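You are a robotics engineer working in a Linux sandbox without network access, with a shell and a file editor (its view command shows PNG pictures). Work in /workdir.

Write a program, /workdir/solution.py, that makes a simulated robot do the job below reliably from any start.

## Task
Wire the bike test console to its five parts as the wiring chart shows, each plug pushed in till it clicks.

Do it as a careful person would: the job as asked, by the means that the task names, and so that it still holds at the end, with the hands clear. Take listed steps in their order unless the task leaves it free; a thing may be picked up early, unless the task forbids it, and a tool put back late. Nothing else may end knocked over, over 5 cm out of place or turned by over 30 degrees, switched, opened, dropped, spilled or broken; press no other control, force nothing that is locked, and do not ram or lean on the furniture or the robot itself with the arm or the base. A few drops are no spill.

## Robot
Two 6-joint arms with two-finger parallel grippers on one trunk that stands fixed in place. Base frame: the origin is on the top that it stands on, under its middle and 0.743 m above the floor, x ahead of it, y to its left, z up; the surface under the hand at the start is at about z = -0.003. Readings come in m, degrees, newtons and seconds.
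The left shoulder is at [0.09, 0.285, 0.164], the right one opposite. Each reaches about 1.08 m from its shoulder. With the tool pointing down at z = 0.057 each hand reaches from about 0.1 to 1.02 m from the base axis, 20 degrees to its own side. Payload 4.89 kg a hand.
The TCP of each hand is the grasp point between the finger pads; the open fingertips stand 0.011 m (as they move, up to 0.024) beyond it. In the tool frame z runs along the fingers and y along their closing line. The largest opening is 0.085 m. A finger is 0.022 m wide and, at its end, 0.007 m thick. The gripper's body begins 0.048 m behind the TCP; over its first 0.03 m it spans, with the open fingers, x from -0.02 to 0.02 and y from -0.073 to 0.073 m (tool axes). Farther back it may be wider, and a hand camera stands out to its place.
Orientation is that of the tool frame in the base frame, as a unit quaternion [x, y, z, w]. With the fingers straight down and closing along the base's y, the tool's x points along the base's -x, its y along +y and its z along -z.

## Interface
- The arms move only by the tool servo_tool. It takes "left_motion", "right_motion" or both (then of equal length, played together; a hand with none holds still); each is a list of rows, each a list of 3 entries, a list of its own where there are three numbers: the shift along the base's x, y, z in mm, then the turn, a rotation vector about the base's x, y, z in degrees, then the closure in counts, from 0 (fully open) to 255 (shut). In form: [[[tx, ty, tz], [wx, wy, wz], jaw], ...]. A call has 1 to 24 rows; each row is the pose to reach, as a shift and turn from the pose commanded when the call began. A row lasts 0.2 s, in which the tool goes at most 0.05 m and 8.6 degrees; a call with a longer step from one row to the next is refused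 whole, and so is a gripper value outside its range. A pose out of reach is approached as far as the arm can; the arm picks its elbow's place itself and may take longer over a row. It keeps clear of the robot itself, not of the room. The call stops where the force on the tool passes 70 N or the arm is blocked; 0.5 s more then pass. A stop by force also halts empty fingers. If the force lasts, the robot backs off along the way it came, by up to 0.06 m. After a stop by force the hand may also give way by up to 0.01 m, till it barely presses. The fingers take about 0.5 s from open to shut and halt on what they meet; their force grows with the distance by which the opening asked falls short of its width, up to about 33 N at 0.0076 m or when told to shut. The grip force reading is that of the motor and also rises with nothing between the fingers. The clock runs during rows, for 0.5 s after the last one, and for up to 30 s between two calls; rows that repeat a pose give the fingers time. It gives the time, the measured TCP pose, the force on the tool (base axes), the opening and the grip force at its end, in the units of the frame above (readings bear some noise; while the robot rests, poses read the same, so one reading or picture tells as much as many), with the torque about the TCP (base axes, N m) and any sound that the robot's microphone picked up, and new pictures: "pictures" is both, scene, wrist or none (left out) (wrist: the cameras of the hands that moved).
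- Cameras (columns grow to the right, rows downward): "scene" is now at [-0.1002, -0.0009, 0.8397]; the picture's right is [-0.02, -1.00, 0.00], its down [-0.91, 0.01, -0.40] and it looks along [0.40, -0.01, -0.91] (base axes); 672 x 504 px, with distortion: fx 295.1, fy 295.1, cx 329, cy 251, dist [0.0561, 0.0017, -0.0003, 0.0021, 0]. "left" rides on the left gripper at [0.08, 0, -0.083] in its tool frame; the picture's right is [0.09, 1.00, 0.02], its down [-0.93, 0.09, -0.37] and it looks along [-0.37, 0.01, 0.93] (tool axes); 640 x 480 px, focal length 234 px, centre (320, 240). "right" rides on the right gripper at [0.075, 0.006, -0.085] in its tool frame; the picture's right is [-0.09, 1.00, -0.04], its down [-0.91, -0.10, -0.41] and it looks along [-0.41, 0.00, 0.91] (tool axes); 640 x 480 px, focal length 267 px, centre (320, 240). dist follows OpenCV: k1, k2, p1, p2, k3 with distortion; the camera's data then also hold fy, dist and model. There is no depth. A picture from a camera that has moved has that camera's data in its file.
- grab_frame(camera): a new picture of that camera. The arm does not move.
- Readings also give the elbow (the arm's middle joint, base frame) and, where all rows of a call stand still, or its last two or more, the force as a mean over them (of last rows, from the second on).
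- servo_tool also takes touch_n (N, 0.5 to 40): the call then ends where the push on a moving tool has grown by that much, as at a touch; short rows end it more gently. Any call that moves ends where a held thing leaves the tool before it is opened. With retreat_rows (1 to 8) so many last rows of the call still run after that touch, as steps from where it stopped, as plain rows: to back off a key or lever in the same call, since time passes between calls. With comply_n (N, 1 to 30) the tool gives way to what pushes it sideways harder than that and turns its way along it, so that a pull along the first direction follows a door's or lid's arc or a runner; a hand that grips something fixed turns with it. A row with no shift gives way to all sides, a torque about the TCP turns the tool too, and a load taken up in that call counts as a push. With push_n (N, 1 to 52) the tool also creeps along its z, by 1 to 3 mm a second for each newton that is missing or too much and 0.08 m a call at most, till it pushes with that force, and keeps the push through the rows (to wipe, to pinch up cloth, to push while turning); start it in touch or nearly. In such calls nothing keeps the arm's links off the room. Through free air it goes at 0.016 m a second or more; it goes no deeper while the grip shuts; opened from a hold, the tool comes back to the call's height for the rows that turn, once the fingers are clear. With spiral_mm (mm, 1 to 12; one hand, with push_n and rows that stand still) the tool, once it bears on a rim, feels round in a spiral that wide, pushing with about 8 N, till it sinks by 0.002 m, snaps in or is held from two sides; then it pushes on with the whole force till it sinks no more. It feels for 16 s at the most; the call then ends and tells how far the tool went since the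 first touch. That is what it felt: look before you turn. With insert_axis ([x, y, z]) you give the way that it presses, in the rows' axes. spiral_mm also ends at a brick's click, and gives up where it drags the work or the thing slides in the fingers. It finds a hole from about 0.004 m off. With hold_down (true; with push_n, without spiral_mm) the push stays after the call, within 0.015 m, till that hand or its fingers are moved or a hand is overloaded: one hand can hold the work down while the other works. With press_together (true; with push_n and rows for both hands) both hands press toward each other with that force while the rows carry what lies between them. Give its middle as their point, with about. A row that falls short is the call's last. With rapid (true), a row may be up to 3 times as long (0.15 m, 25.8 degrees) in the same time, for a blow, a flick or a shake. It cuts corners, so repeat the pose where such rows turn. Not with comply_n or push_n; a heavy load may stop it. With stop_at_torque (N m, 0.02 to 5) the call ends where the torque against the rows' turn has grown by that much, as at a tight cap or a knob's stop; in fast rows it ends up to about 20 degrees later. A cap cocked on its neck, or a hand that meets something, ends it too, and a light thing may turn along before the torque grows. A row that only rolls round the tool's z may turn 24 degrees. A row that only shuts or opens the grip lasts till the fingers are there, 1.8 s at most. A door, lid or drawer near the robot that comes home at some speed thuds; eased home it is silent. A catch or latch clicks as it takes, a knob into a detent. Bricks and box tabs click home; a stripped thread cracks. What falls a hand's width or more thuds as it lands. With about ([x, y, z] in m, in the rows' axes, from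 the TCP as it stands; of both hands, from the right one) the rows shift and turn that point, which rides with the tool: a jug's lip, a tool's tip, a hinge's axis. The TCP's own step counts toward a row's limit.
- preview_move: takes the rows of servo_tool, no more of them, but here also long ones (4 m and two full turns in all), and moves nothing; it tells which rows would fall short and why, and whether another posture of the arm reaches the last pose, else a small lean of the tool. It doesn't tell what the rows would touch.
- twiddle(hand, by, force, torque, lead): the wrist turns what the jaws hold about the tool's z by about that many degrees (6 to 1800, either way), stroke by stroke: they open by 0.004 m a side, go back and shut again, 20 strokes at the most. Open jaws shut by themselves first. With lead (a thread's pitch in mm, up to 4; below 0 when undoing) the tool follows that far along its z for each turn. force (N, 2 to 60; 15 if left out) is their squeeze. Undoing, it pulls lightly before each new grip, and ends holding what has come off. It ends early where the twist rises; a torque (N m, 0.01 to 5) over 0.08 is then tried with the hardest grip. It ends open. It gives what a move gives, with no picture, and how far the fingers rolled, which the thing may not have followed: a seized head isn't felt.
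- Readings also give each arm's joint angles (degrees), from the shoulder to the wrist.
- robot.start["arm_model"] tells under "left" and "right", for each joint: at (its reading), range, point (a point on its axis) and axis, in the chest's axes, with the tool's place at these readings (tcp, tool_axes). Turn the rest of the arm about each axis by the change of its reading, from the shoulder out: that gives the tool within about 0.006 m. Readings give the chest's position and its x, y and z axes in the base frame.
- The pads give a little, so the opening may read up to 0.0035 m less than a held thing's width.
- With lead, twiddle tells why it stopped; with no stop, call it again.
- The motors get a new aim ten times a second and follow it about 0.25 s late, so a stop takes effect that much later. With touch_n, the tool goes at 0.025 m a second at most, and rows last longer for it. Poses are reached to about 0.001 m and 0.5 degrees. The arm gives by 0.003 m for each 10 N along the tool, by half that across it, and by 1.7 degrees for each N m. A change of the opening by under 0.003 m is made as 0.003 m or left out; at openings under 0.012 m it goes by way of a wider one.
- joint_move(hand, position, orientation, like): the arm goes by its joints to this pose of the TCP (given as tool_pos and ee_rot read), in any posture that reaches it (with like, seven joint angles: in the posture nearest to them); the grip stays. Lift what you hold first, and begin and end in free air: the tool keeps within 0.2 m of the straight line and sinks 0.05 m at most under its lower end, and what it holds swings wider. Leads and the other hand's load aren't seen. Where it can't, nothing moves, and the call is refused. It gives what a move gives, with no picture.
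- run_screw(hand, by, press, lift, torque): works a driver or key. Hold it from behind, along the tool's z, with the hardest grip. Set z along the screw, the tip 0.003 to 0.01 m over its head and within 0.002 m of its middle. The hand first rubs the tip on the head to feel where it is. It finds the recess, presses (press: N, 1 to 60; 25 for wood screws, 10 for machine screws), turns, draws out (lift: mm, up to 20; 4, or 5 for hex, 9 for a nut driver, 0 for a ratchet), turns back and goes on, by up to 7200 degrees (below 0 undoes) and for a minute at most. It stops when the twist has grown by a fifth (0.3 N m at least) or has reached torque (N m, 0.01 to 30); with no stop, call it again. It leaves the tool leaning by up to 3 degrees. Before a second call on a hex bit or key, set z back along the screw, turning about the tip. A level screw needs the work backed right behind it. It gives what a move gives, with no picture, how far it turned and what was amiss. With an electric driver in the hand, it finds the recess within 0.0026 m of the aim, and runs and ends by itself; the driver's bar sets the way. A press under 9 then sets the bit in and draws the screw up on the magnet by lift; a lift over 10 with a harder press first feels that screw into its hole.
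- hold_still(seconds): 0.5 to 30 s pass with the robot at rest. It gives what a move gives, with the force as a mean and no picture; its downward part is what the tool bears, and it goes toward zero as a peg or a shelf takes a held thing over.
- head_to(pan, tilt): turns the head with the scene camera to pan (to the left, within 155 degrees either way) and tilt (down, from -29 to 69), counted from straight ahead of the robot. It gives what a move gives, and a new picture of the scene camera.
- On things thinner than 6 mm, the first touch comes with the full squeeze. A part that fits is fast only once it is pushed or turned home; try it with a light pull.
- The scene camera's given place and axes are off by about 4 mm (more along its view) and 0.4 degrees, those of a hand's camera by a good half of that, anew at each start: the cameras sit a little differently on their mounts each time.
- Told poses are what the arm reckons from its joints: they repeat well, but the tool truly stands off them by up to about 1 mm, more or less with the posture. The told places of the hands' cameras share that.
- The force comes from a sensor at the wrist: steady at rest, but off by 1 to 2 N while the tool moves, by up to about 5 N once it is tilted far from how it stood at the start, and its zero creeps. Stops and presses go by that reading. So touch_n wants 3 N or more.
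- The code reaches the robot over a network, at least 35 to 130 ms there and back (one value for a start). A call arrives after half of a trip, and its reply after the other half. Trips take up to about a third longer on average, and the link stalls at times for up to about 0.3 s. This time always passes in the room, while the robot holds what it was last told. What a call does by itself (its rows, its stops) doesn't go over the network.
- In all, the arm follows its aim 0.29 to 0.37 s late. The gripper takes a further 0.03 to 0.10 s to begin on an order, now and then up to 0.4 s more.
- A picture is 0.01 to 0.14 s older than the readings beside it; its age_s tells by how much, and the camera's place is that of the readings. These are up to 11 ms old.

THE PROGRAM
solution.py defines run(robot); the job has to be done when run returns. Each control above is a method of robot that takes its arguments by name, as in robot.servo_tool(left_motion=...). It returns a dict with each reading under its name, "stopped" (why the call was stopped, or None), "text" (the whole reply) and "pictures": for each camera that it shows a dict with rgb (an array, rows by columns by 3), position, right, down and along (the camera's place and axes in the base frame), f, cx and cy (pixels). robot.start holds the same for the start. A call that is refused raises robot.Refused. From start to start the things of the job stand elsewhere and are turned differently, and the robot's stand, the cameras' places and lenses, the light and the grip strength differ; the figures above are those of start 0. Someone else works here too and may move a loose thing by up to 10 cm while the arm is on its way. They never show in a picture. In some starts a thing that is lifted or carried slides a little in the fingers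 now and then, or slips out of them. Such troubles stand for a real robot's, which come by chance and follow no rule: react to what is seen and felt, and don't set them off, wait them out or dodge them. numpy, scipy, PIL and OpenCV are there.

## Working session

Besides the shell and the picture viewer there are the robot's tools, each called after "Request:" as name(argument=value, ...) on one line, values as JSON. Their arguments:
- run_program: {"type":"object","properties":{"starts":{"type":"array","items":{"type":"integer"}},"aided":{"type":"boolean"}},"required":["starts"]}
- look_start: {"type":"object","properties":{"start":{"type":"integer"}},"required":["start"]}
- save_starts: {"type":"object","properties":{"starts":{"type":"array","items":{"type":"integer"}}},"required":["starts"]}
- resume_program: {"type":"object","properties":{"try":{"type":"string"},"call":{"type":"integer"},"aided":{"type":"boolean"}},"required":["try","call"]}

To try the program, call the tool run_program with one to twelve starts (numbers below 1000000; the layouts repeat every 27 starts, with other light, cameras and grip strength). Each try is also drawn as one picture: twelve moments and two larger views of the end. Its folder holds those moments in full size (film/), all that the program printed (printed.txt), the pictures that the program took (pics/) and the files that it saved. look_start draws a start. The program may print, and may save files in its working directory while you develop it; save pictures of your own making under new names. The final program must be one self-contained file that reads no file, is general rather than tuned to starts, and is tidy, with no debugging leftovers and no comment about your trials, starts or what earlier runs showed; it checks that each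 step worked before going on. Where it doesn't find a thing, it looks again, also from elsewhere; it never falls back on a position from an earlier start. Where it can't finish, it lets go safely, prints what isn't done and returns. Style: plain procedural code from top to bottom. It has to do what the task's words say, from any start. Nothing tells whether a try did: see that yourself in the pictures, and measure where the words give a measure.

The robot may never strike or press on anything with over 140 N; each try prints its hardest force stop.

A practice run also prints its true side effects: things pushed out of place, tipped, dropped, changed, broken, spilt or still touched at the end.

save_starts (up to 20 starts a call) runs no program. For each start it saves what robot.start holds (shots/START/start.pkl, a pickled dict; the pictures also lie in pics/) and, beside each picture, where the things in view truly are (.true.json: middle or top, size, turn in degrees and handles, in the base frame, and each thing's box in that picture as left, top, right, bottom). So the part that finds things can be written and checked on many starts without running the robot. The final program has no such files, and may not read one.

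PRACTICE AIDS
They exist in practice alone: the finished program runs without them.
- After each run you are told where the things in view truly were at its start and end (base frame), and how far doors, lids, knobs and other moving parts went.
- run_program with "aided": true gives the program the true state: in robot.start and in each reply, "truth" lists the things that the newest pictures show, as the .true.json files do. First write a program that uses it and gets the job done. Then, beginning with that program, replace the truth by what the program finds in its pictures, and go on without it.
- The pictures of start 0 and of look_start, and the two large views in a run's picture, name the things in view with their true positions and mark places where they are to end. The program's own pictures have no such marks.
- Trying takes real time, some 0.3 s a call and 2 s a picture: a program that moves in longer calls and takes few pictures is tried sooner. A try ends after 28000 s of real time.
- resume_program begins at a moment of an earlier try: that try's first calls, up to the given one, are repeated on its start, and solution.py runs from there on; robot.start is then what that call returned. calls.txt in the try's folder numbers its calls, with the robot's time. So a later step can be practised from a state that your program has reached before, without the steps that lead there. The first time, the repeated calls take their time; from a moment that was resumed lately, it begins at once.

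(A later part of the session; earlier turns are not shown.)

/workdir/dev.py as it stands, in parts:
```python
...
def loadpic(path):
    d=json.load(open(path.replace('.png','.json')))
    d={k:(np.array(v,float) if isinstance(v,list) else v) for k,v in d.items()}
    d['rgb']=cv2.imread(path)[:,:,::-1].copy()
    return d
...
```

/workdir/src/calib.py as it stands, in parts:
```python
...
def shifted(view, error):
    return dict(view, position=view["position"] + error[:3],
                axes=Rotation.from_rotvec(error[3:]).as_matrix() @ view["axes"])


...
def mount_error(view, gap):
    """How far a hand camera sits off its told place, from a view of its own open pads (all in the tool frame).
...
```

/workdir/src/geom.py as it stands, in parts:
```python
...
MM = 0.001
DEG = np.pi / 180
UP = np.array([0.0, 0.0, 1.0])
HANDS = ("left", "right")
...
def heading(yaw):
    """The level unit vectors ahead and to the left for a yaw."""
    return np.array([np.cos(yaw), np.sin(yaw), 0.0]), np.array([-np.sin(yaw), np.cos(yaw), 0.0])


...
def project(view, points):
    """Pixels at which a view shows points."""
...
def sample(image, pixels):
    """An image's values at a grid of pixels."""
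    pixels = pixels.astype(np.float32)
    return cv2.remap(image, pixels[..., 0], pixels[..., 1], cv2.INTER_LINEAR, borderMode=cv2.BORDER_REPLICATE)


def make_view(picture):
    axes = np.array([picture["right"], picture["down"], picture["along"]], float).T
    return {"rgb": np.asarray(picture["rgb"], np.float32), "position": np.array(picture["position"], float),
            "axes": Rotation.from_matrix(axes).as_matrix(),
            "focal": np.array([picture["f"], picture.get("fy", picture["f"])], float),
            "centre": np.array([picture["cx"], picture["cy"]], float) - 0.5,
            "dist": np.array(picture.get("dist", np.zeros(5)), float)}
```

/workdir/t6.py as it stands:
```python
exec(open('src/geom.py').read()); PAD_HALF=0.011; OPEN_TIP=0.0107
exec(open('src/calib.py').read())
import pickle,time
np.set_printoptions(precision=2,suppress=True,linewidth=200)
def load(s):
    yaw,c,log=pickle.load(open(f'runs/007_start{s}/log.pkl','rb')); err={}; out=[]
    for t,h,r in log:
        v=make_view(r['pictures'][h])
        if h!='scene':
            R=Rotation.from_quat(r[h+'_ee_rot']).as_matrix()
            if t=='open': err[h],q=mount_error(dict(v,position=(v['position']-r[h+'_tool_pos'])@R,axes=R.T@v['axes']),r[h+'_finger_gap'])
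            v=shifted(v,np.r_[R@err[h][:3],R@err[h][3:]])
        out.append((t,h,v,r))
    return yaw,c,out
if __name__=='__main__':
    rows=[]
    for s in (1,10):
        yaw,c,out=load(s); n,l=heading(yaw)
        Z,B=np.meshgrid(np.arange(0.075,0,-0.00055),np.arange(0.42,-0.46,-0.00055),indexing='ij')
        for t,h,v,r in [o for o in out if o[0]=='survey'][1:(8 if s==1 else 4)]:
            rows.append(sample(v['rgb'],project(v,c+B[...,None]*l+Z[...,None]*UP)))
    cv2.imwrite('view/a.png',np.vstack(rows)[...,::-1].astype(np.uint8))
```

View /workdir/view/a.png

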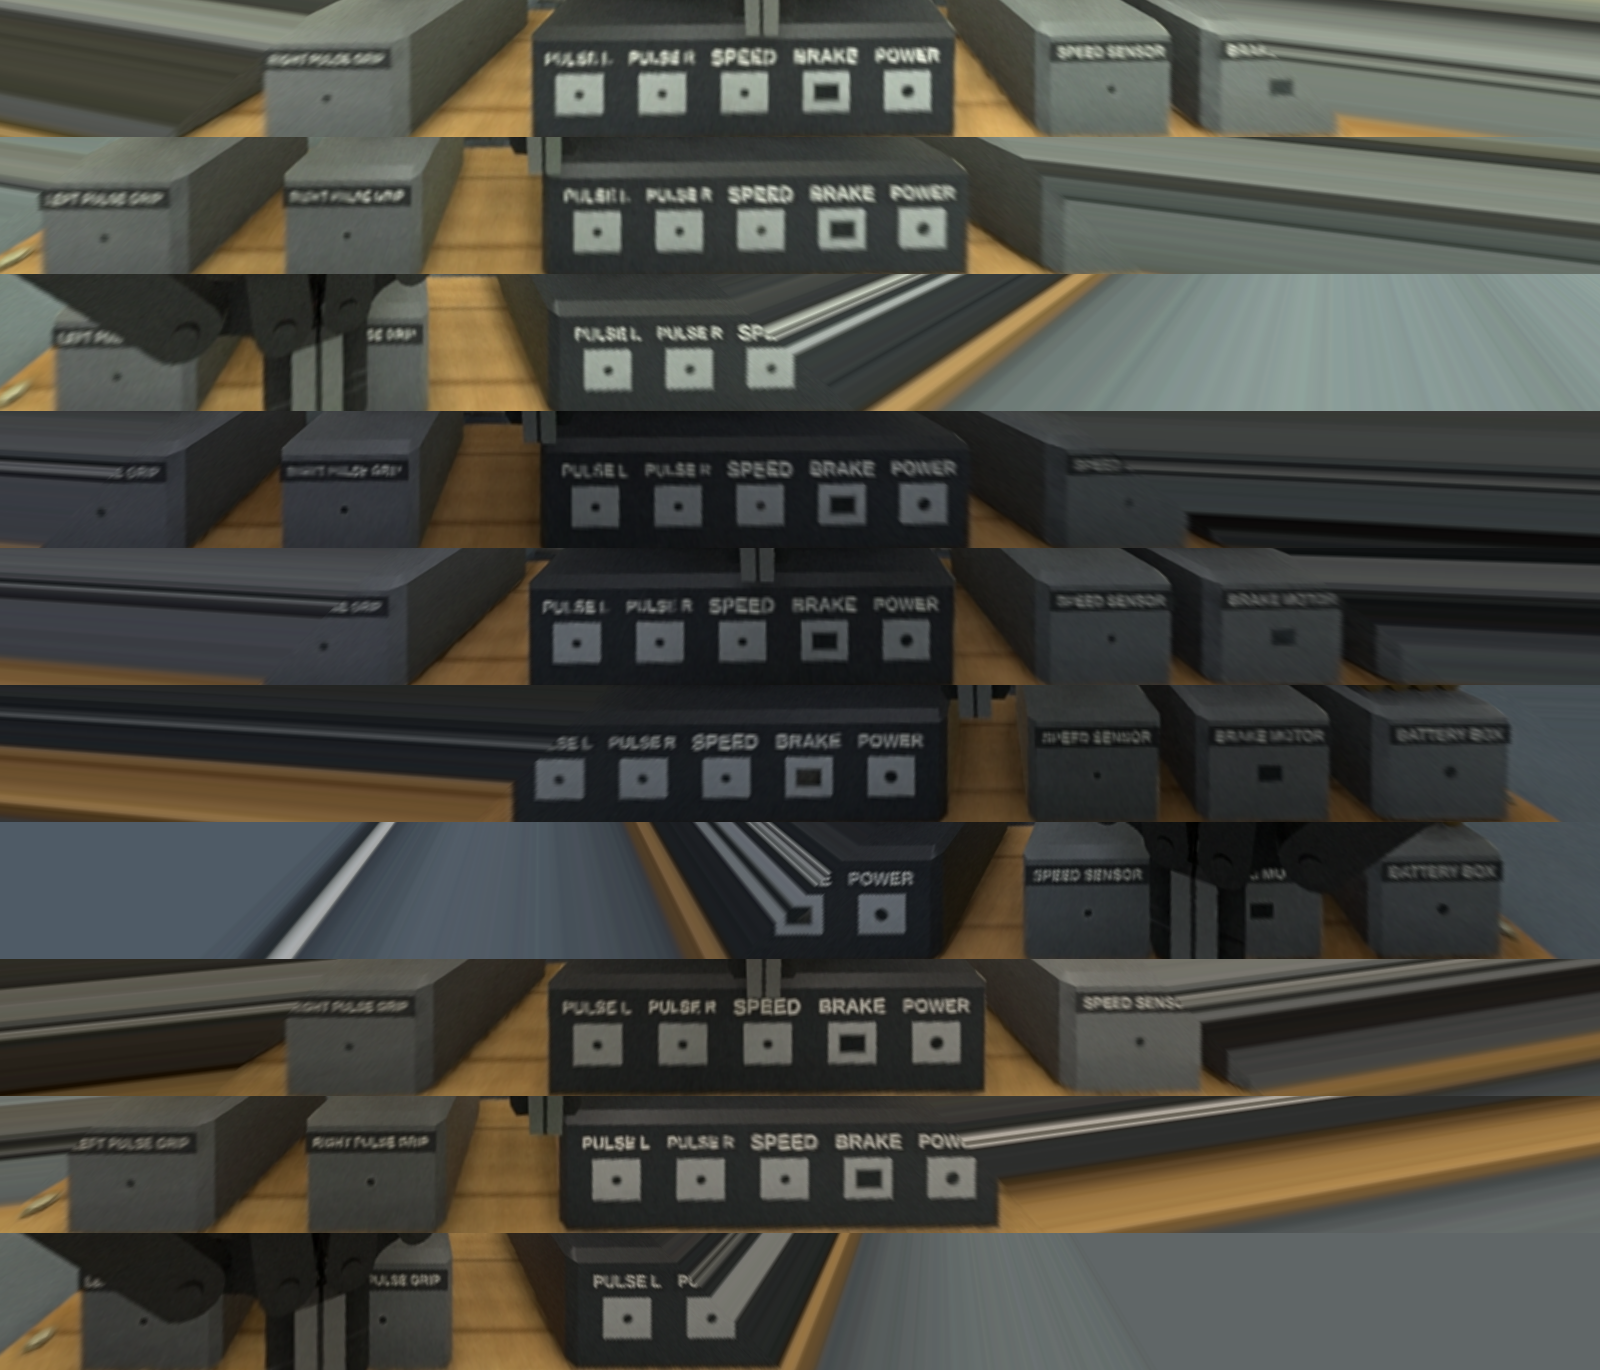

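```bash
cd /workdir && cat > t7.py <<'EOF'
from t6 import *
SOCKETS=[(0.081,'jack'),(0.0405,'jack'),(0,'jack'),(-0.0405,'block'),(-0.081,'barrel'),(0.33,'jack'),(0.21,'jack'),(-0.19,'jack'),(-0.28,'block'),(-0.375,'barrel')]
def in_view(view,pixels,margin=4):
    h,w=view['rgb'].shape[:2]; return (pixels[...,0]>margin)&(pixels[...,0]<w-1-margin)&(pixels[...,1]>margin)&(pixels[...,1]<h-1-margin)
def find_hole(view,near,left,kind,reach):
    step=0.25*MM; half=int((reach+11*MM)/step); g=np.arange(-half,half+1)*step
    grid=near+g[:,None,None]*UP+g[None,:,None]*left
    px=project(view,grid)
    if not in_view(view,px[half,half],15): return None,0
    im=sample(view['rgb'],px).mean(2)
    z,y=np.meshgrid(*[np.arange(-40,41)*0.25]*2,indexing='ij')
    d={'jack':np.hypot(y,z)-2.1,'barrel':np.hypot(y,z)-3.1,'block':np.maximum(abs(y)-6.3,abs(z)-4.4)}[kind]
    inner=((d<0)&(d>-2)).astype(np.float32); outer=((d>0.2)&(d<2.2)).astype(np.float32)
    a,b=[cv2.matchTemplate(im,k/k.sum(),cv2.TM_CCORR) for k in (inner,outer)]
    ncc=cv2.matchTemplate(im,np.tanh(d/0.8).astype(np.float32),cv2.TM_CCOEFF_NORMED,mask=(d<3).astype(np.float32))
    s=np.nan_to_num(ncc)*(a<0.9*b); i,j=np.unravel_index(s.argmax(),s.shape)
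    return px[i+40,j+40],s[i,j]
def survey(views,yaw,c):
    n,l=heading(yaw)
    Z,B=np.meshgrid(np.arange(-0.005,0.08,MM),np.arange(-0.135,0.135,MM),indexing='ij')
    z,b=np.meshgrid(np.arange(-18,14),np.arange(-102,103),indexing='ij')
    T=((abs(z)<10)&(abs((b+20.5)%41-20.5)<12)).astype(np.float32); best=(-1,)
    for d in np.arange(-0.03,0.031,0.002):
        im=np.mean([np.log(sample(v['rgb'],project(v,c+d*n+B[...,None]*l+Z[...,None]*UP)).mean(2)+5) for v in views[:3]],0)
        s=cv2.matchTemplate(im,T,cv2.TM_CCOEFF_NORMED); i,j=np.unravel_index(s.argmax(),s.shape)
        if s[i,j]>best[0]: best=(s[i,j],c+d*n+B[0,j+102]*l+Z[i+18,0]*UP)
    o=best[1]; nom=np.array([s[0] for s in SOCKETS])
    x=np.r_[o,yaw,1.015,np.zeros(30)]
    def pts(x):
        n,l=heading(x[3]); return x[:3]+(nom*x[4]+x[5:15])[:,None]*l+x[15:25,None]*n+x[25:35,None]*UP
    for cnt,reach in ((5,4*MM),(10,9*MM),(10,2*MM)):
        P=pts(x); obs=[]
        for v in views:
            for i in range(cnt):
                px,s=find_hole(v,P[i],heading(x[3])[1],SOCKETS[i][1],reach)
                if s>0.75: obs.append((v,i,px,s))
        def f(x):
            P=pts(x); return np.r_[np.concatenate([(project(v,P[i])-px)/0.4 for v,i,px,s in obs]),x[5:15]/0.003,x[15:]/0.0003,(x[4]-1.015)/0.03]
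        x=least_squares(f,x,loss='soft_l1',x_scale=MM).x
    return x,pts(x),best[0],obs,f(x)
if __name__=='__main__':
  for s in (0,1,4,5,8,10):
    yaw,c,out=load(s); n,l=heading(yaw); res={}
    tz=np.mean([t['foot_top_z'][0] for t in out[0][3]['truth'] if 'plug' in t['name']])
    for h in HANDS:
        t0=time.time()
        x,P,sc,obs,r=survey([o[2] for o in out if o[0]=='survey' and o[1]==h],yaw,c); res[h]=P
        print(s,h,round(sc,2),np.array([(x[:3]-c)@n,(x[:3]-c)@l,x[2],x[2]-tz])/MM,round((x[3]-yaw)/DEG,2),round(x[4],3),len(obs),np.percentile([o[3] for o in obs],[0,10,50]),'rms',round(0.4*np.sqrt(np.mean(r[:2*len(obs)]**2)),2),round(time.time()-t0,1))
        print('     ',x[5:15]/MM,x[15:25]/MM,x[25:35]/MM)
    print('   diff',((res['left']-res['right'])[[0,4]]@np.array([n,l,UP]).T/MM).ravel())
EOF
python3 t7.py
```

```text
0 left 0.88 [-6.02 -6.38 36.56 39.66] 0.5 1.002 25 [0.89 0.94 0.98] rms 0.33 0.8
      [ 0.31  0.26  0.14 -0.02 -0.2  -0.22 -0.38  0.07  0.03 -0.  ] [-0.    0.07  0.05  0.1   0.22 -0.01 -0.19 -0.09 -0.15 -0.  ] [ 0.11  0.02  0.03  0.   -0.1   0.04  0.1  -0.07 -0.14  0.  ]
0 right 0.88 [-6.17 -5.65 37.43 40.53] 0.37 1.002 25 [0.86 0.96 0.99] rms 0.27 0.8
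      [ 0.18  0.05 -0.15 -0.29 -0.38  0.05 -0.03  0.05  0.23  0.3 ] [ 0.02  0.04 -0.03  0.14  0.07 -0.01 -0.1  -0.05 -0.08 -0.  ] [ 0.1   0.06  0.1  -0.04  0.01 -0.01 -0.04 -0.1  -0.08 -0.  ]
   diff [-0.05 -0.62 -0.87  0.48 -0.54 -0.99]
1 left 0.86 [-9.51  9.77 34.85 40.85] 0.55 1.003 27 [0.93 0.97 0.98] rms 0.12 0.9
      [ 2.76  1.34 -0.02 -1.53 -2.92 -0.38 -0.48  0.25  0.28  0.54] [ 0.11  0.03  0.04 -0.01 -0.02 -0.01 -0.11  0.    0.04 -0.07] [ 0.01  0.09  0.02 -0.01  0.06 -0.04 -0.05  0.01 -0.01 -0.07]
1 right 0.86 [-10.59  10.43  35.41  41.41] 0.53 1.002 28 [0.9  0.94 0.98] rms 0.2 0.9
      [ 2.79  1.45 -0.09 -1.44 -2.8  -0.58 -0.32  0.26  0.12  0.6 ] [ 0.06  0.03  0.02 -0.02  0.01 -0.04 -0.01 -0.1   0.08 -0.03] [ 0.02  0.06  0.02 -0.02  0.04 -0.04 -0.02  0.09 -0.14 -0.02]
   diff [ 1.1  -0.59 -0.56  1.08 -0.9  -0.54]
4 left 0.88 [-3.37  0.96 38.63 39.63] 0.24 1.002 27 [0.83 0.92 0.99] rms 0.22 0.9
      [ 0.29  0.18  0.09 -0.09 -0.11 -0.4  -0.09  0.13  0.1  -0.11] [ 0.02  0.06  0.15  0.    0.05 -0.02 -0.13 -0.1  -0.02 -0.02] [-0.01  0.07 -0.09  0.08  0.1  -0.02 -0.01 -0.03 -0.08 -0.02]
4 right 0.87 [-4.38  0.98 40.04 41.04] 0.28 1.0 24 [0.85 0.95 0.99] rms 0.23 0.8
      [ 0.02  0.   -0.14 -0.41 -0.41  0.15  0.07  0.08  0.01  0.63] [ 0.06  0.09  0.1   0.08  0.06 -0.07 -0.13 -0.13 -0.   -0.06] [-0.02 -0.03  0.1   0.03  0.09 -0.06 -0.09  0.04 -0.   -0.06]
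   diff [ 1.02  0.39 -1.4   0.95  0.13 -1.4 ]
5 left 0.87 [-7.55 11.28 32.41 39.51] -0.13 1.0 26 [0.94 0.96 0.99] rms 0.2 0.8
      [-0.94 -0.57 -0.21  0.38  0.74  0.33  0.07 -0.12  0.02  0.28] [ 0.13  0.1   0.04  0.09  0.03 -0.1  -0.11 -0.11 -0.02 -0.05] [-0.06 -0.05  0.06  0.15  0.11 -0.08  0.02 -0.06 -0.01 -0.05]
5 right 0.87 [-5.88 11.4  32.57 39.67] -0.1 1.002 27 [0.95 0.96 0.98] rms 0.2 0.9
      [-0.92 -0.48 -0.03  0.34  0.75  0.22  0.05 -0.11  0.05  0.12] [ 0.1   0.03  0.02  0.21  0.1  -0.15 -0.06 -0.09 -0.06 -0.07] [ 0.04  0.12  0.23 -0.01  0.11 -0.12 -0.18 -0.04 -0.04 -0.07]
   diff [-1.59 -0.31 -0.26 -1.79  0.04 -0.16]
8 left 0.86 [-5.03  1.64 39.47 41.47] 0.22 1.004 24 [0.93 0.95 0.99] rms 0.14 0.9
      [ 3.39  1.79  0.09 -1.5  -3.17 -0.82 -0.51  0.54  0.41  0.  ] [-0.03 -0.    0.06  0.06  0.07  0.01 -0.08 -0.02 -0.07 -0.  ] [ 0.08  0.04 -0.01 -0.   -0.01  0.    0.1  -0.11 -0.08  0.  ]
8 right 0.85 [-6.    1.82 38.8  40.8 ] 0.29 1.001 27 [0.95 0.96 0.98] rms 0.14 1.0
      [ 3.47  1.68  0.06 -1.5  -3.23 -0.94 -0.21  0.21  0.22  0.43] [-0.    0.03  0.04  0.03  0.03 -0.02 -0.04 -0.01 -0.01 -0.03] [ 0.09  0.05 -0.02  0.01 -0.   -0.03  0.01 -0.08 -0.01 -0.01]
   diff [ 1.04 -0.1   0.66  0.91 -0.3   0.66]
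10 left 0.83 [-10.65  -1.8   40.69  41.69] 0.21 1.004 25 [0.88 0.94 0.99] rms 0.34 1.0
      [ 4.8   2.51  0.01 -2.23 -4.59 -0.72 -0.7   0.58  0.64 -0.  ] [-0.02  0.06 -0.14 -0.03  0.09  0.06 -0.04  0.03 -0.   -0.  ] [ 0.03 -0.03  0.04 -0.01 -0.02  0.04  0.02 -0.06 -0.01  0.  ]
10 right 0.83 [-10.4   -1.96  41.43  42.43] 0.25 1.002 28 [0.9  0.95 0.98] rms 0.17 1.1
      [ 4.84  2.49  0.09 -2.35 -4.69 -0.84 -0.47  0.3   0.36  0.43] [-0.06 -0.    0.03 -0.01  0.03 -0.01  0.04 -0.06  0.03  0.  ] [ 0.05  0.04  0.08 -0.06 -0.04 -0.02  0.02 -0.01 -0.01 -0.04]
   diff [-0.14  0.3  -0.76 -0.25  0.09 -0.71]
```

```bash
cd /workdir && cat > t8.py <<'EOF'
from t6 import *
rows=[]; st={}
for s in (0,1,4,5,8,10):
    yaw,c,out=load(s); n,l=heading(yaw); row=[]
    tr=[t for t in out[0][3]['truth'] if 'plug' in t['name']]; tz=np.mean([t['foot_top_z'][0] for t in tr])
    for t,h,v,r in out:
        if t not in('top','scene'): continue
        for p in tr:
            a,b=heading((p['yaw']+90)*DEG); q=np.array(p['centre'])-0.006*a
            px=project(v,q+0.005*UP)
            if not(20<px[0]<620 and 20<px[1]<(290 if t=='top' else 480)): continue
            col=sample(v['rgb'],px[None,None])[0,0]
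            i,j=int(px[1]),int(px[0]); bg=np.median(v['rgb'][max(i-20,0):i+20,max(j-30,0):j+30].reshape(-1,3),0)
            st.setdefault((p['name'],t),[]).append(np.log((col+4)/(bg+4)))
    A,B=np.meshgrid(np.arange(0.02,-0.37,-0.0015),np.arange(0.6,-0.6,-0.0015),indexing='ij')
    v=out[0][2]; a=sample(v['rgb'],project(v,c+A[...,None]*n+B[...,None]*l+(tz+0.007)*UP))
    vs=[o[2] for o in out if o[0]=='top']; ims=[sample(v['rgb'],project(v,c+A[...,None]*n+B[...,None]*l+(tz+0.007)*UP)) for v in vs]
    rows.append(np.hstack([a,ims[0][:,:400],ims[2][:,400:]]))
cv2.imwrite('view/a.png',np.vstack(rows)[...,::-1].astype(np.uint8))
for k in sorted(st):
    x=np.array(st[k]); ch=np.c_[x[:,0]-x[:,1],(x[:,0]+x[:,1])/2-x[:,2],x.mean(1)]
    print(k,len(x),np.median(x,0),'chroma',*np.percentile(ch,[3,50,97],axis=0).T)
EOF
python3 t8.py
```

```text
('blue plug', 'scene') 12 [-0.67 -0.32  0.08] chroma [-0.45 -0.33 -0.22] [-0.73 -0.59 -0.44] [-0.54 -0.27 -0.22]
('blue plug', 'top') 43 [-0.54 -0.15  0.28] chroma [-0.56 -0.38 -0.09] [-0.78 -0.63 -0.46] [-0.36 -0.13  0.02]
('green plug', 'scene') 12 [-0.6   0.06 -0.48] chroma [-0.83 -0.69 -0.21] [0.08 0.2  0.32] [-0.51 -0.34 -0.14]
('green plug', 'top') 33 [-0.49  0.13 -0.41] chroma [-0.79 -0.63 -0.26] [0.13 0.24 0.59] [-0.35 -0.25 -0.06]
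('red plug', 'scene') 12 [ 0.33 -0.61 -0.75] chroma [0.25 0.84 1.24] [0.08 0.67 1.  ] [-0.53 -0.38 -0.05]
('red plug', 'top') 20 [ 0.55 -0.46 -0.84] chroma [0.76 1.05 1.28] [0.61 0.84 0.99] [-0.44 -0.26 -0.05]
('white plug', 'scene') 12 [0.56 0.47 0.36] chroma [-0.    0.07  0.1 ] [0.05 0.14 0.16] [0.08 0.46 0.73]
('white plug', 'top') 38 [0.64 0.55 0.47] chroma [0.06 0.08 0.12] [0.04 0.15 0.18] [0.41 0.55 0.71]
('yellow plug', 'scene') 12 [ 0.5   0.27 -0.79] chroma [0.15 0.2  0.28] [0.65 1.2  1.45] [-0.22  0.02  0.14]
('yellow plug', 'top') 24 [ 0.66  0.43 -1.22] chroma [0.2  0.23 0.3 ] [1.13 1.82 2.2 ] [-0.29 -0.02  0.14]
```

View /workdir/view/a.png

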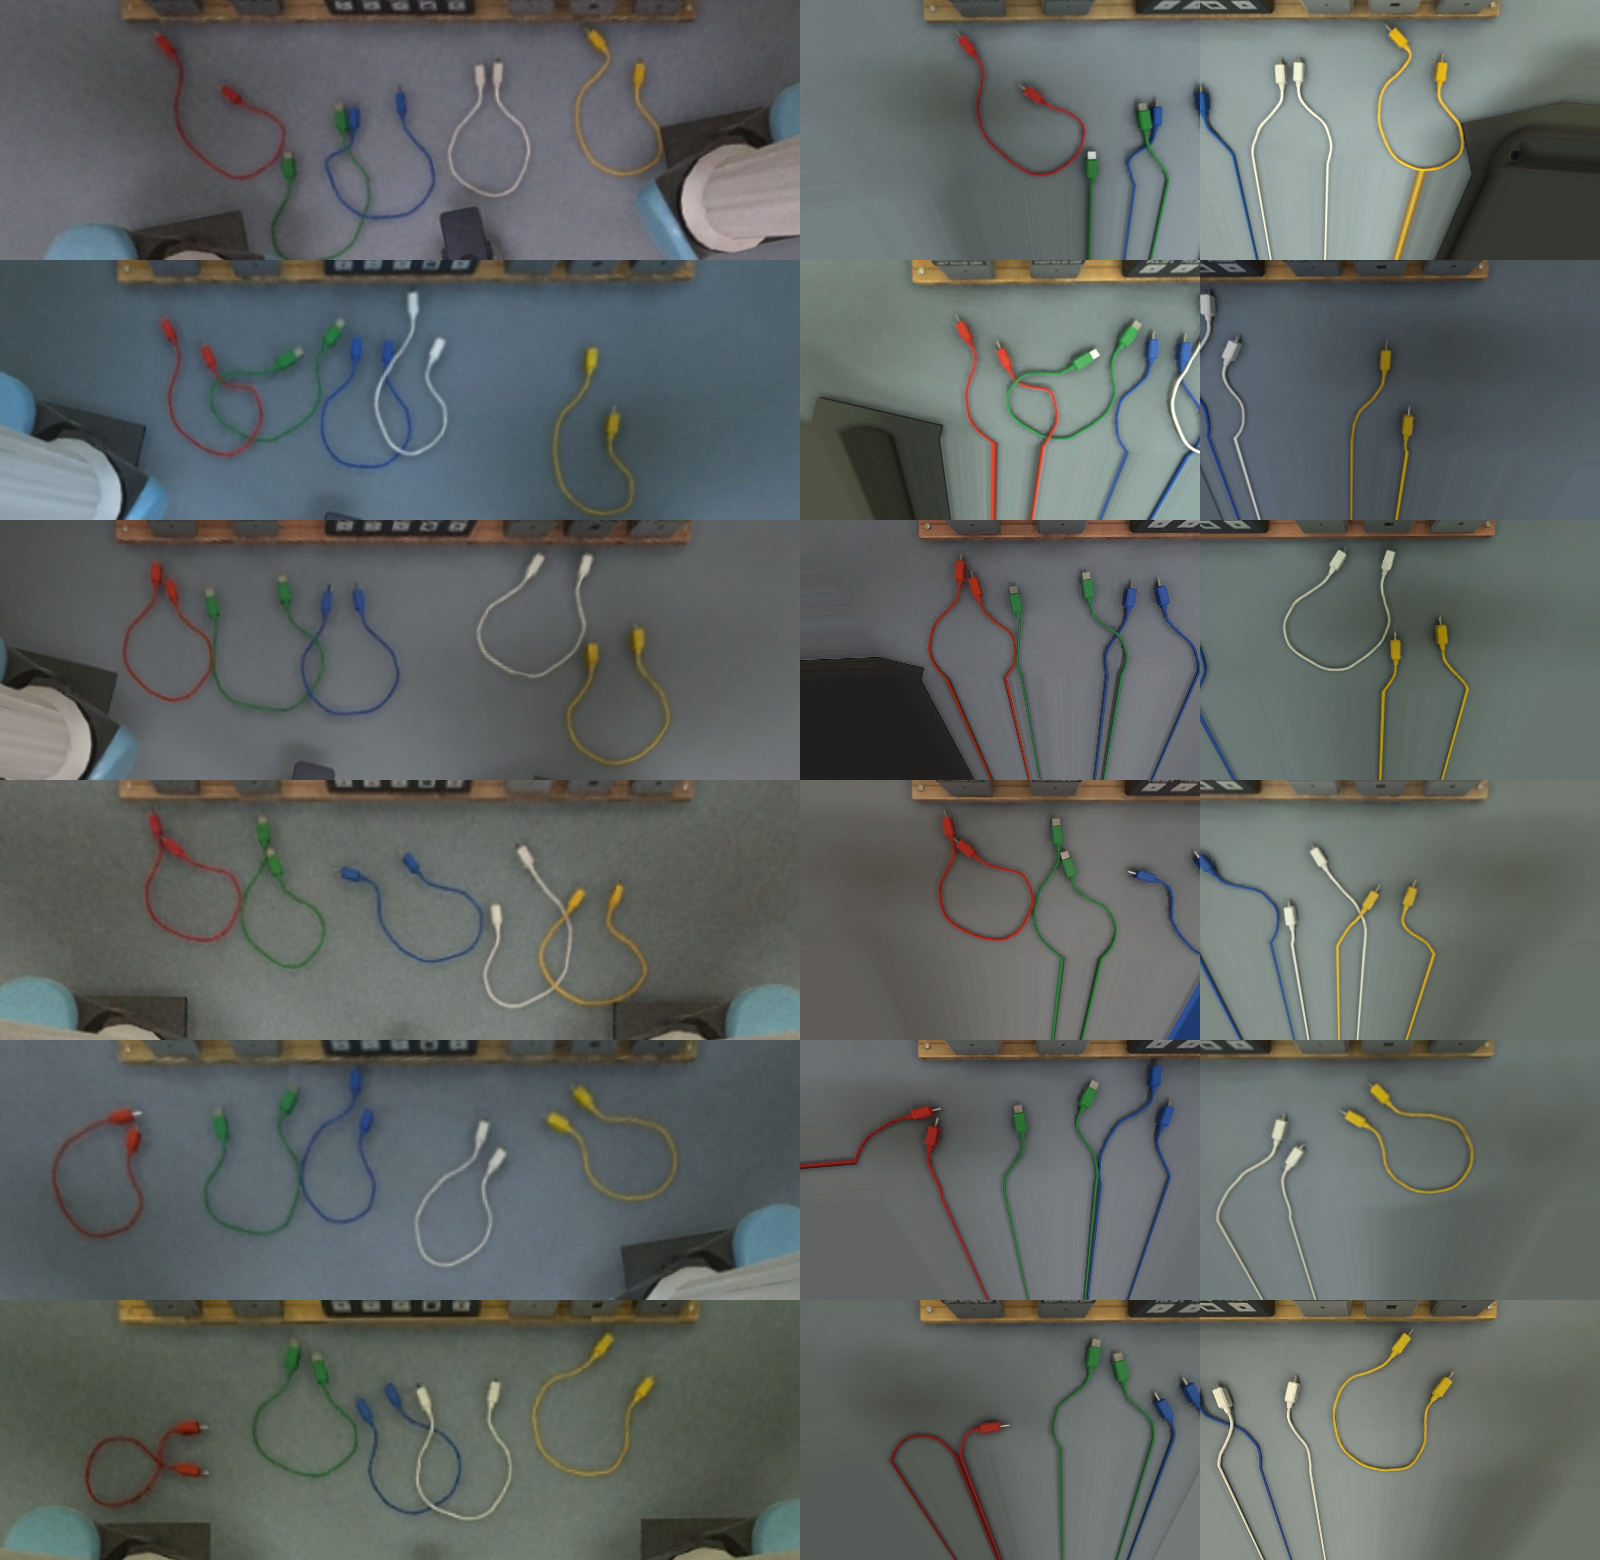

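```bash
cd /workdir && cat > t9.py <<'EOF'
from t6 import *
import json
from dev import loadpic
yaw,c,log=pickle.load(open(f'runs/007_start0/log.pkl','rb'))
err={};mount={}
for t,h,r in log:
    if t=='open':
        v=make_view(r['pictures'][h]); R=Rotation.from_quat(r[h+'_ee_rot']).as_matrix()
        e,q=mount_error(dict(v,position=(v['position']-r[h+'_tool_pos'])@R,axes=R.T@v['axes']),r[h+'_finger_gap'])
        err[h]=np.r_[(R@e[:3])@v['axes'],(R@e[3:])@v['axes']]
def V(f):
    v=make_view(loadpic(f)); e=err['left' if 'left' in f else 'right']; return shifted(v,np.r_[v['axes']@e[:3],v['axes']@e[3:]])
P='runs/002_start0/pics/'; rows=[]
for f,cen,yw in [(P+'003_right.png',[0.275,0.053],-5),(P+'006_right.png',[0.288,-0.098],-14),(P+'014_left.png',[0.211,0.237],-10),(P+'011_left.png',[0.335,0.306],43)]:
    v=V(f); a,b=heading(yw*DEG); row=[]
    for z in (0.0035,0.010):
        B,A=np.meshgrid(np.arange(15,-15,-0.1)*MM,np.arange(-48,28,0.1)*MM,indexing='ij')
        px=project(v,np.r_[cen,z]+A[...,None]*a+B[...,None]*b).astype(np.float32)
        im=cv2.remap(v['rgb'],px[...,0],px[...,1],cv2.INTER_CUBIC).clip(0,255)
        im[::6,30::50]=255; im[::50,::6]=255; im[::2,480]=0; im[150,::2]=0
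        row.append(im)
    rows.append(np.hstack(row)); print((v['position']-np.r_[cen,0.0035])@np.array([a,b,UP]).T/MM)
cv2.imwrite('view/a.png',np.vstack(rows)[...,::-1].astype(np.uint8))
EOF
python3 t9.py
```

```text
[-56.6    6.26 123.53]
[-64.64 -56.99  95.09]
[  -6.88 -105.74  117.91]
[ 43.32  66.06 105.31]
```

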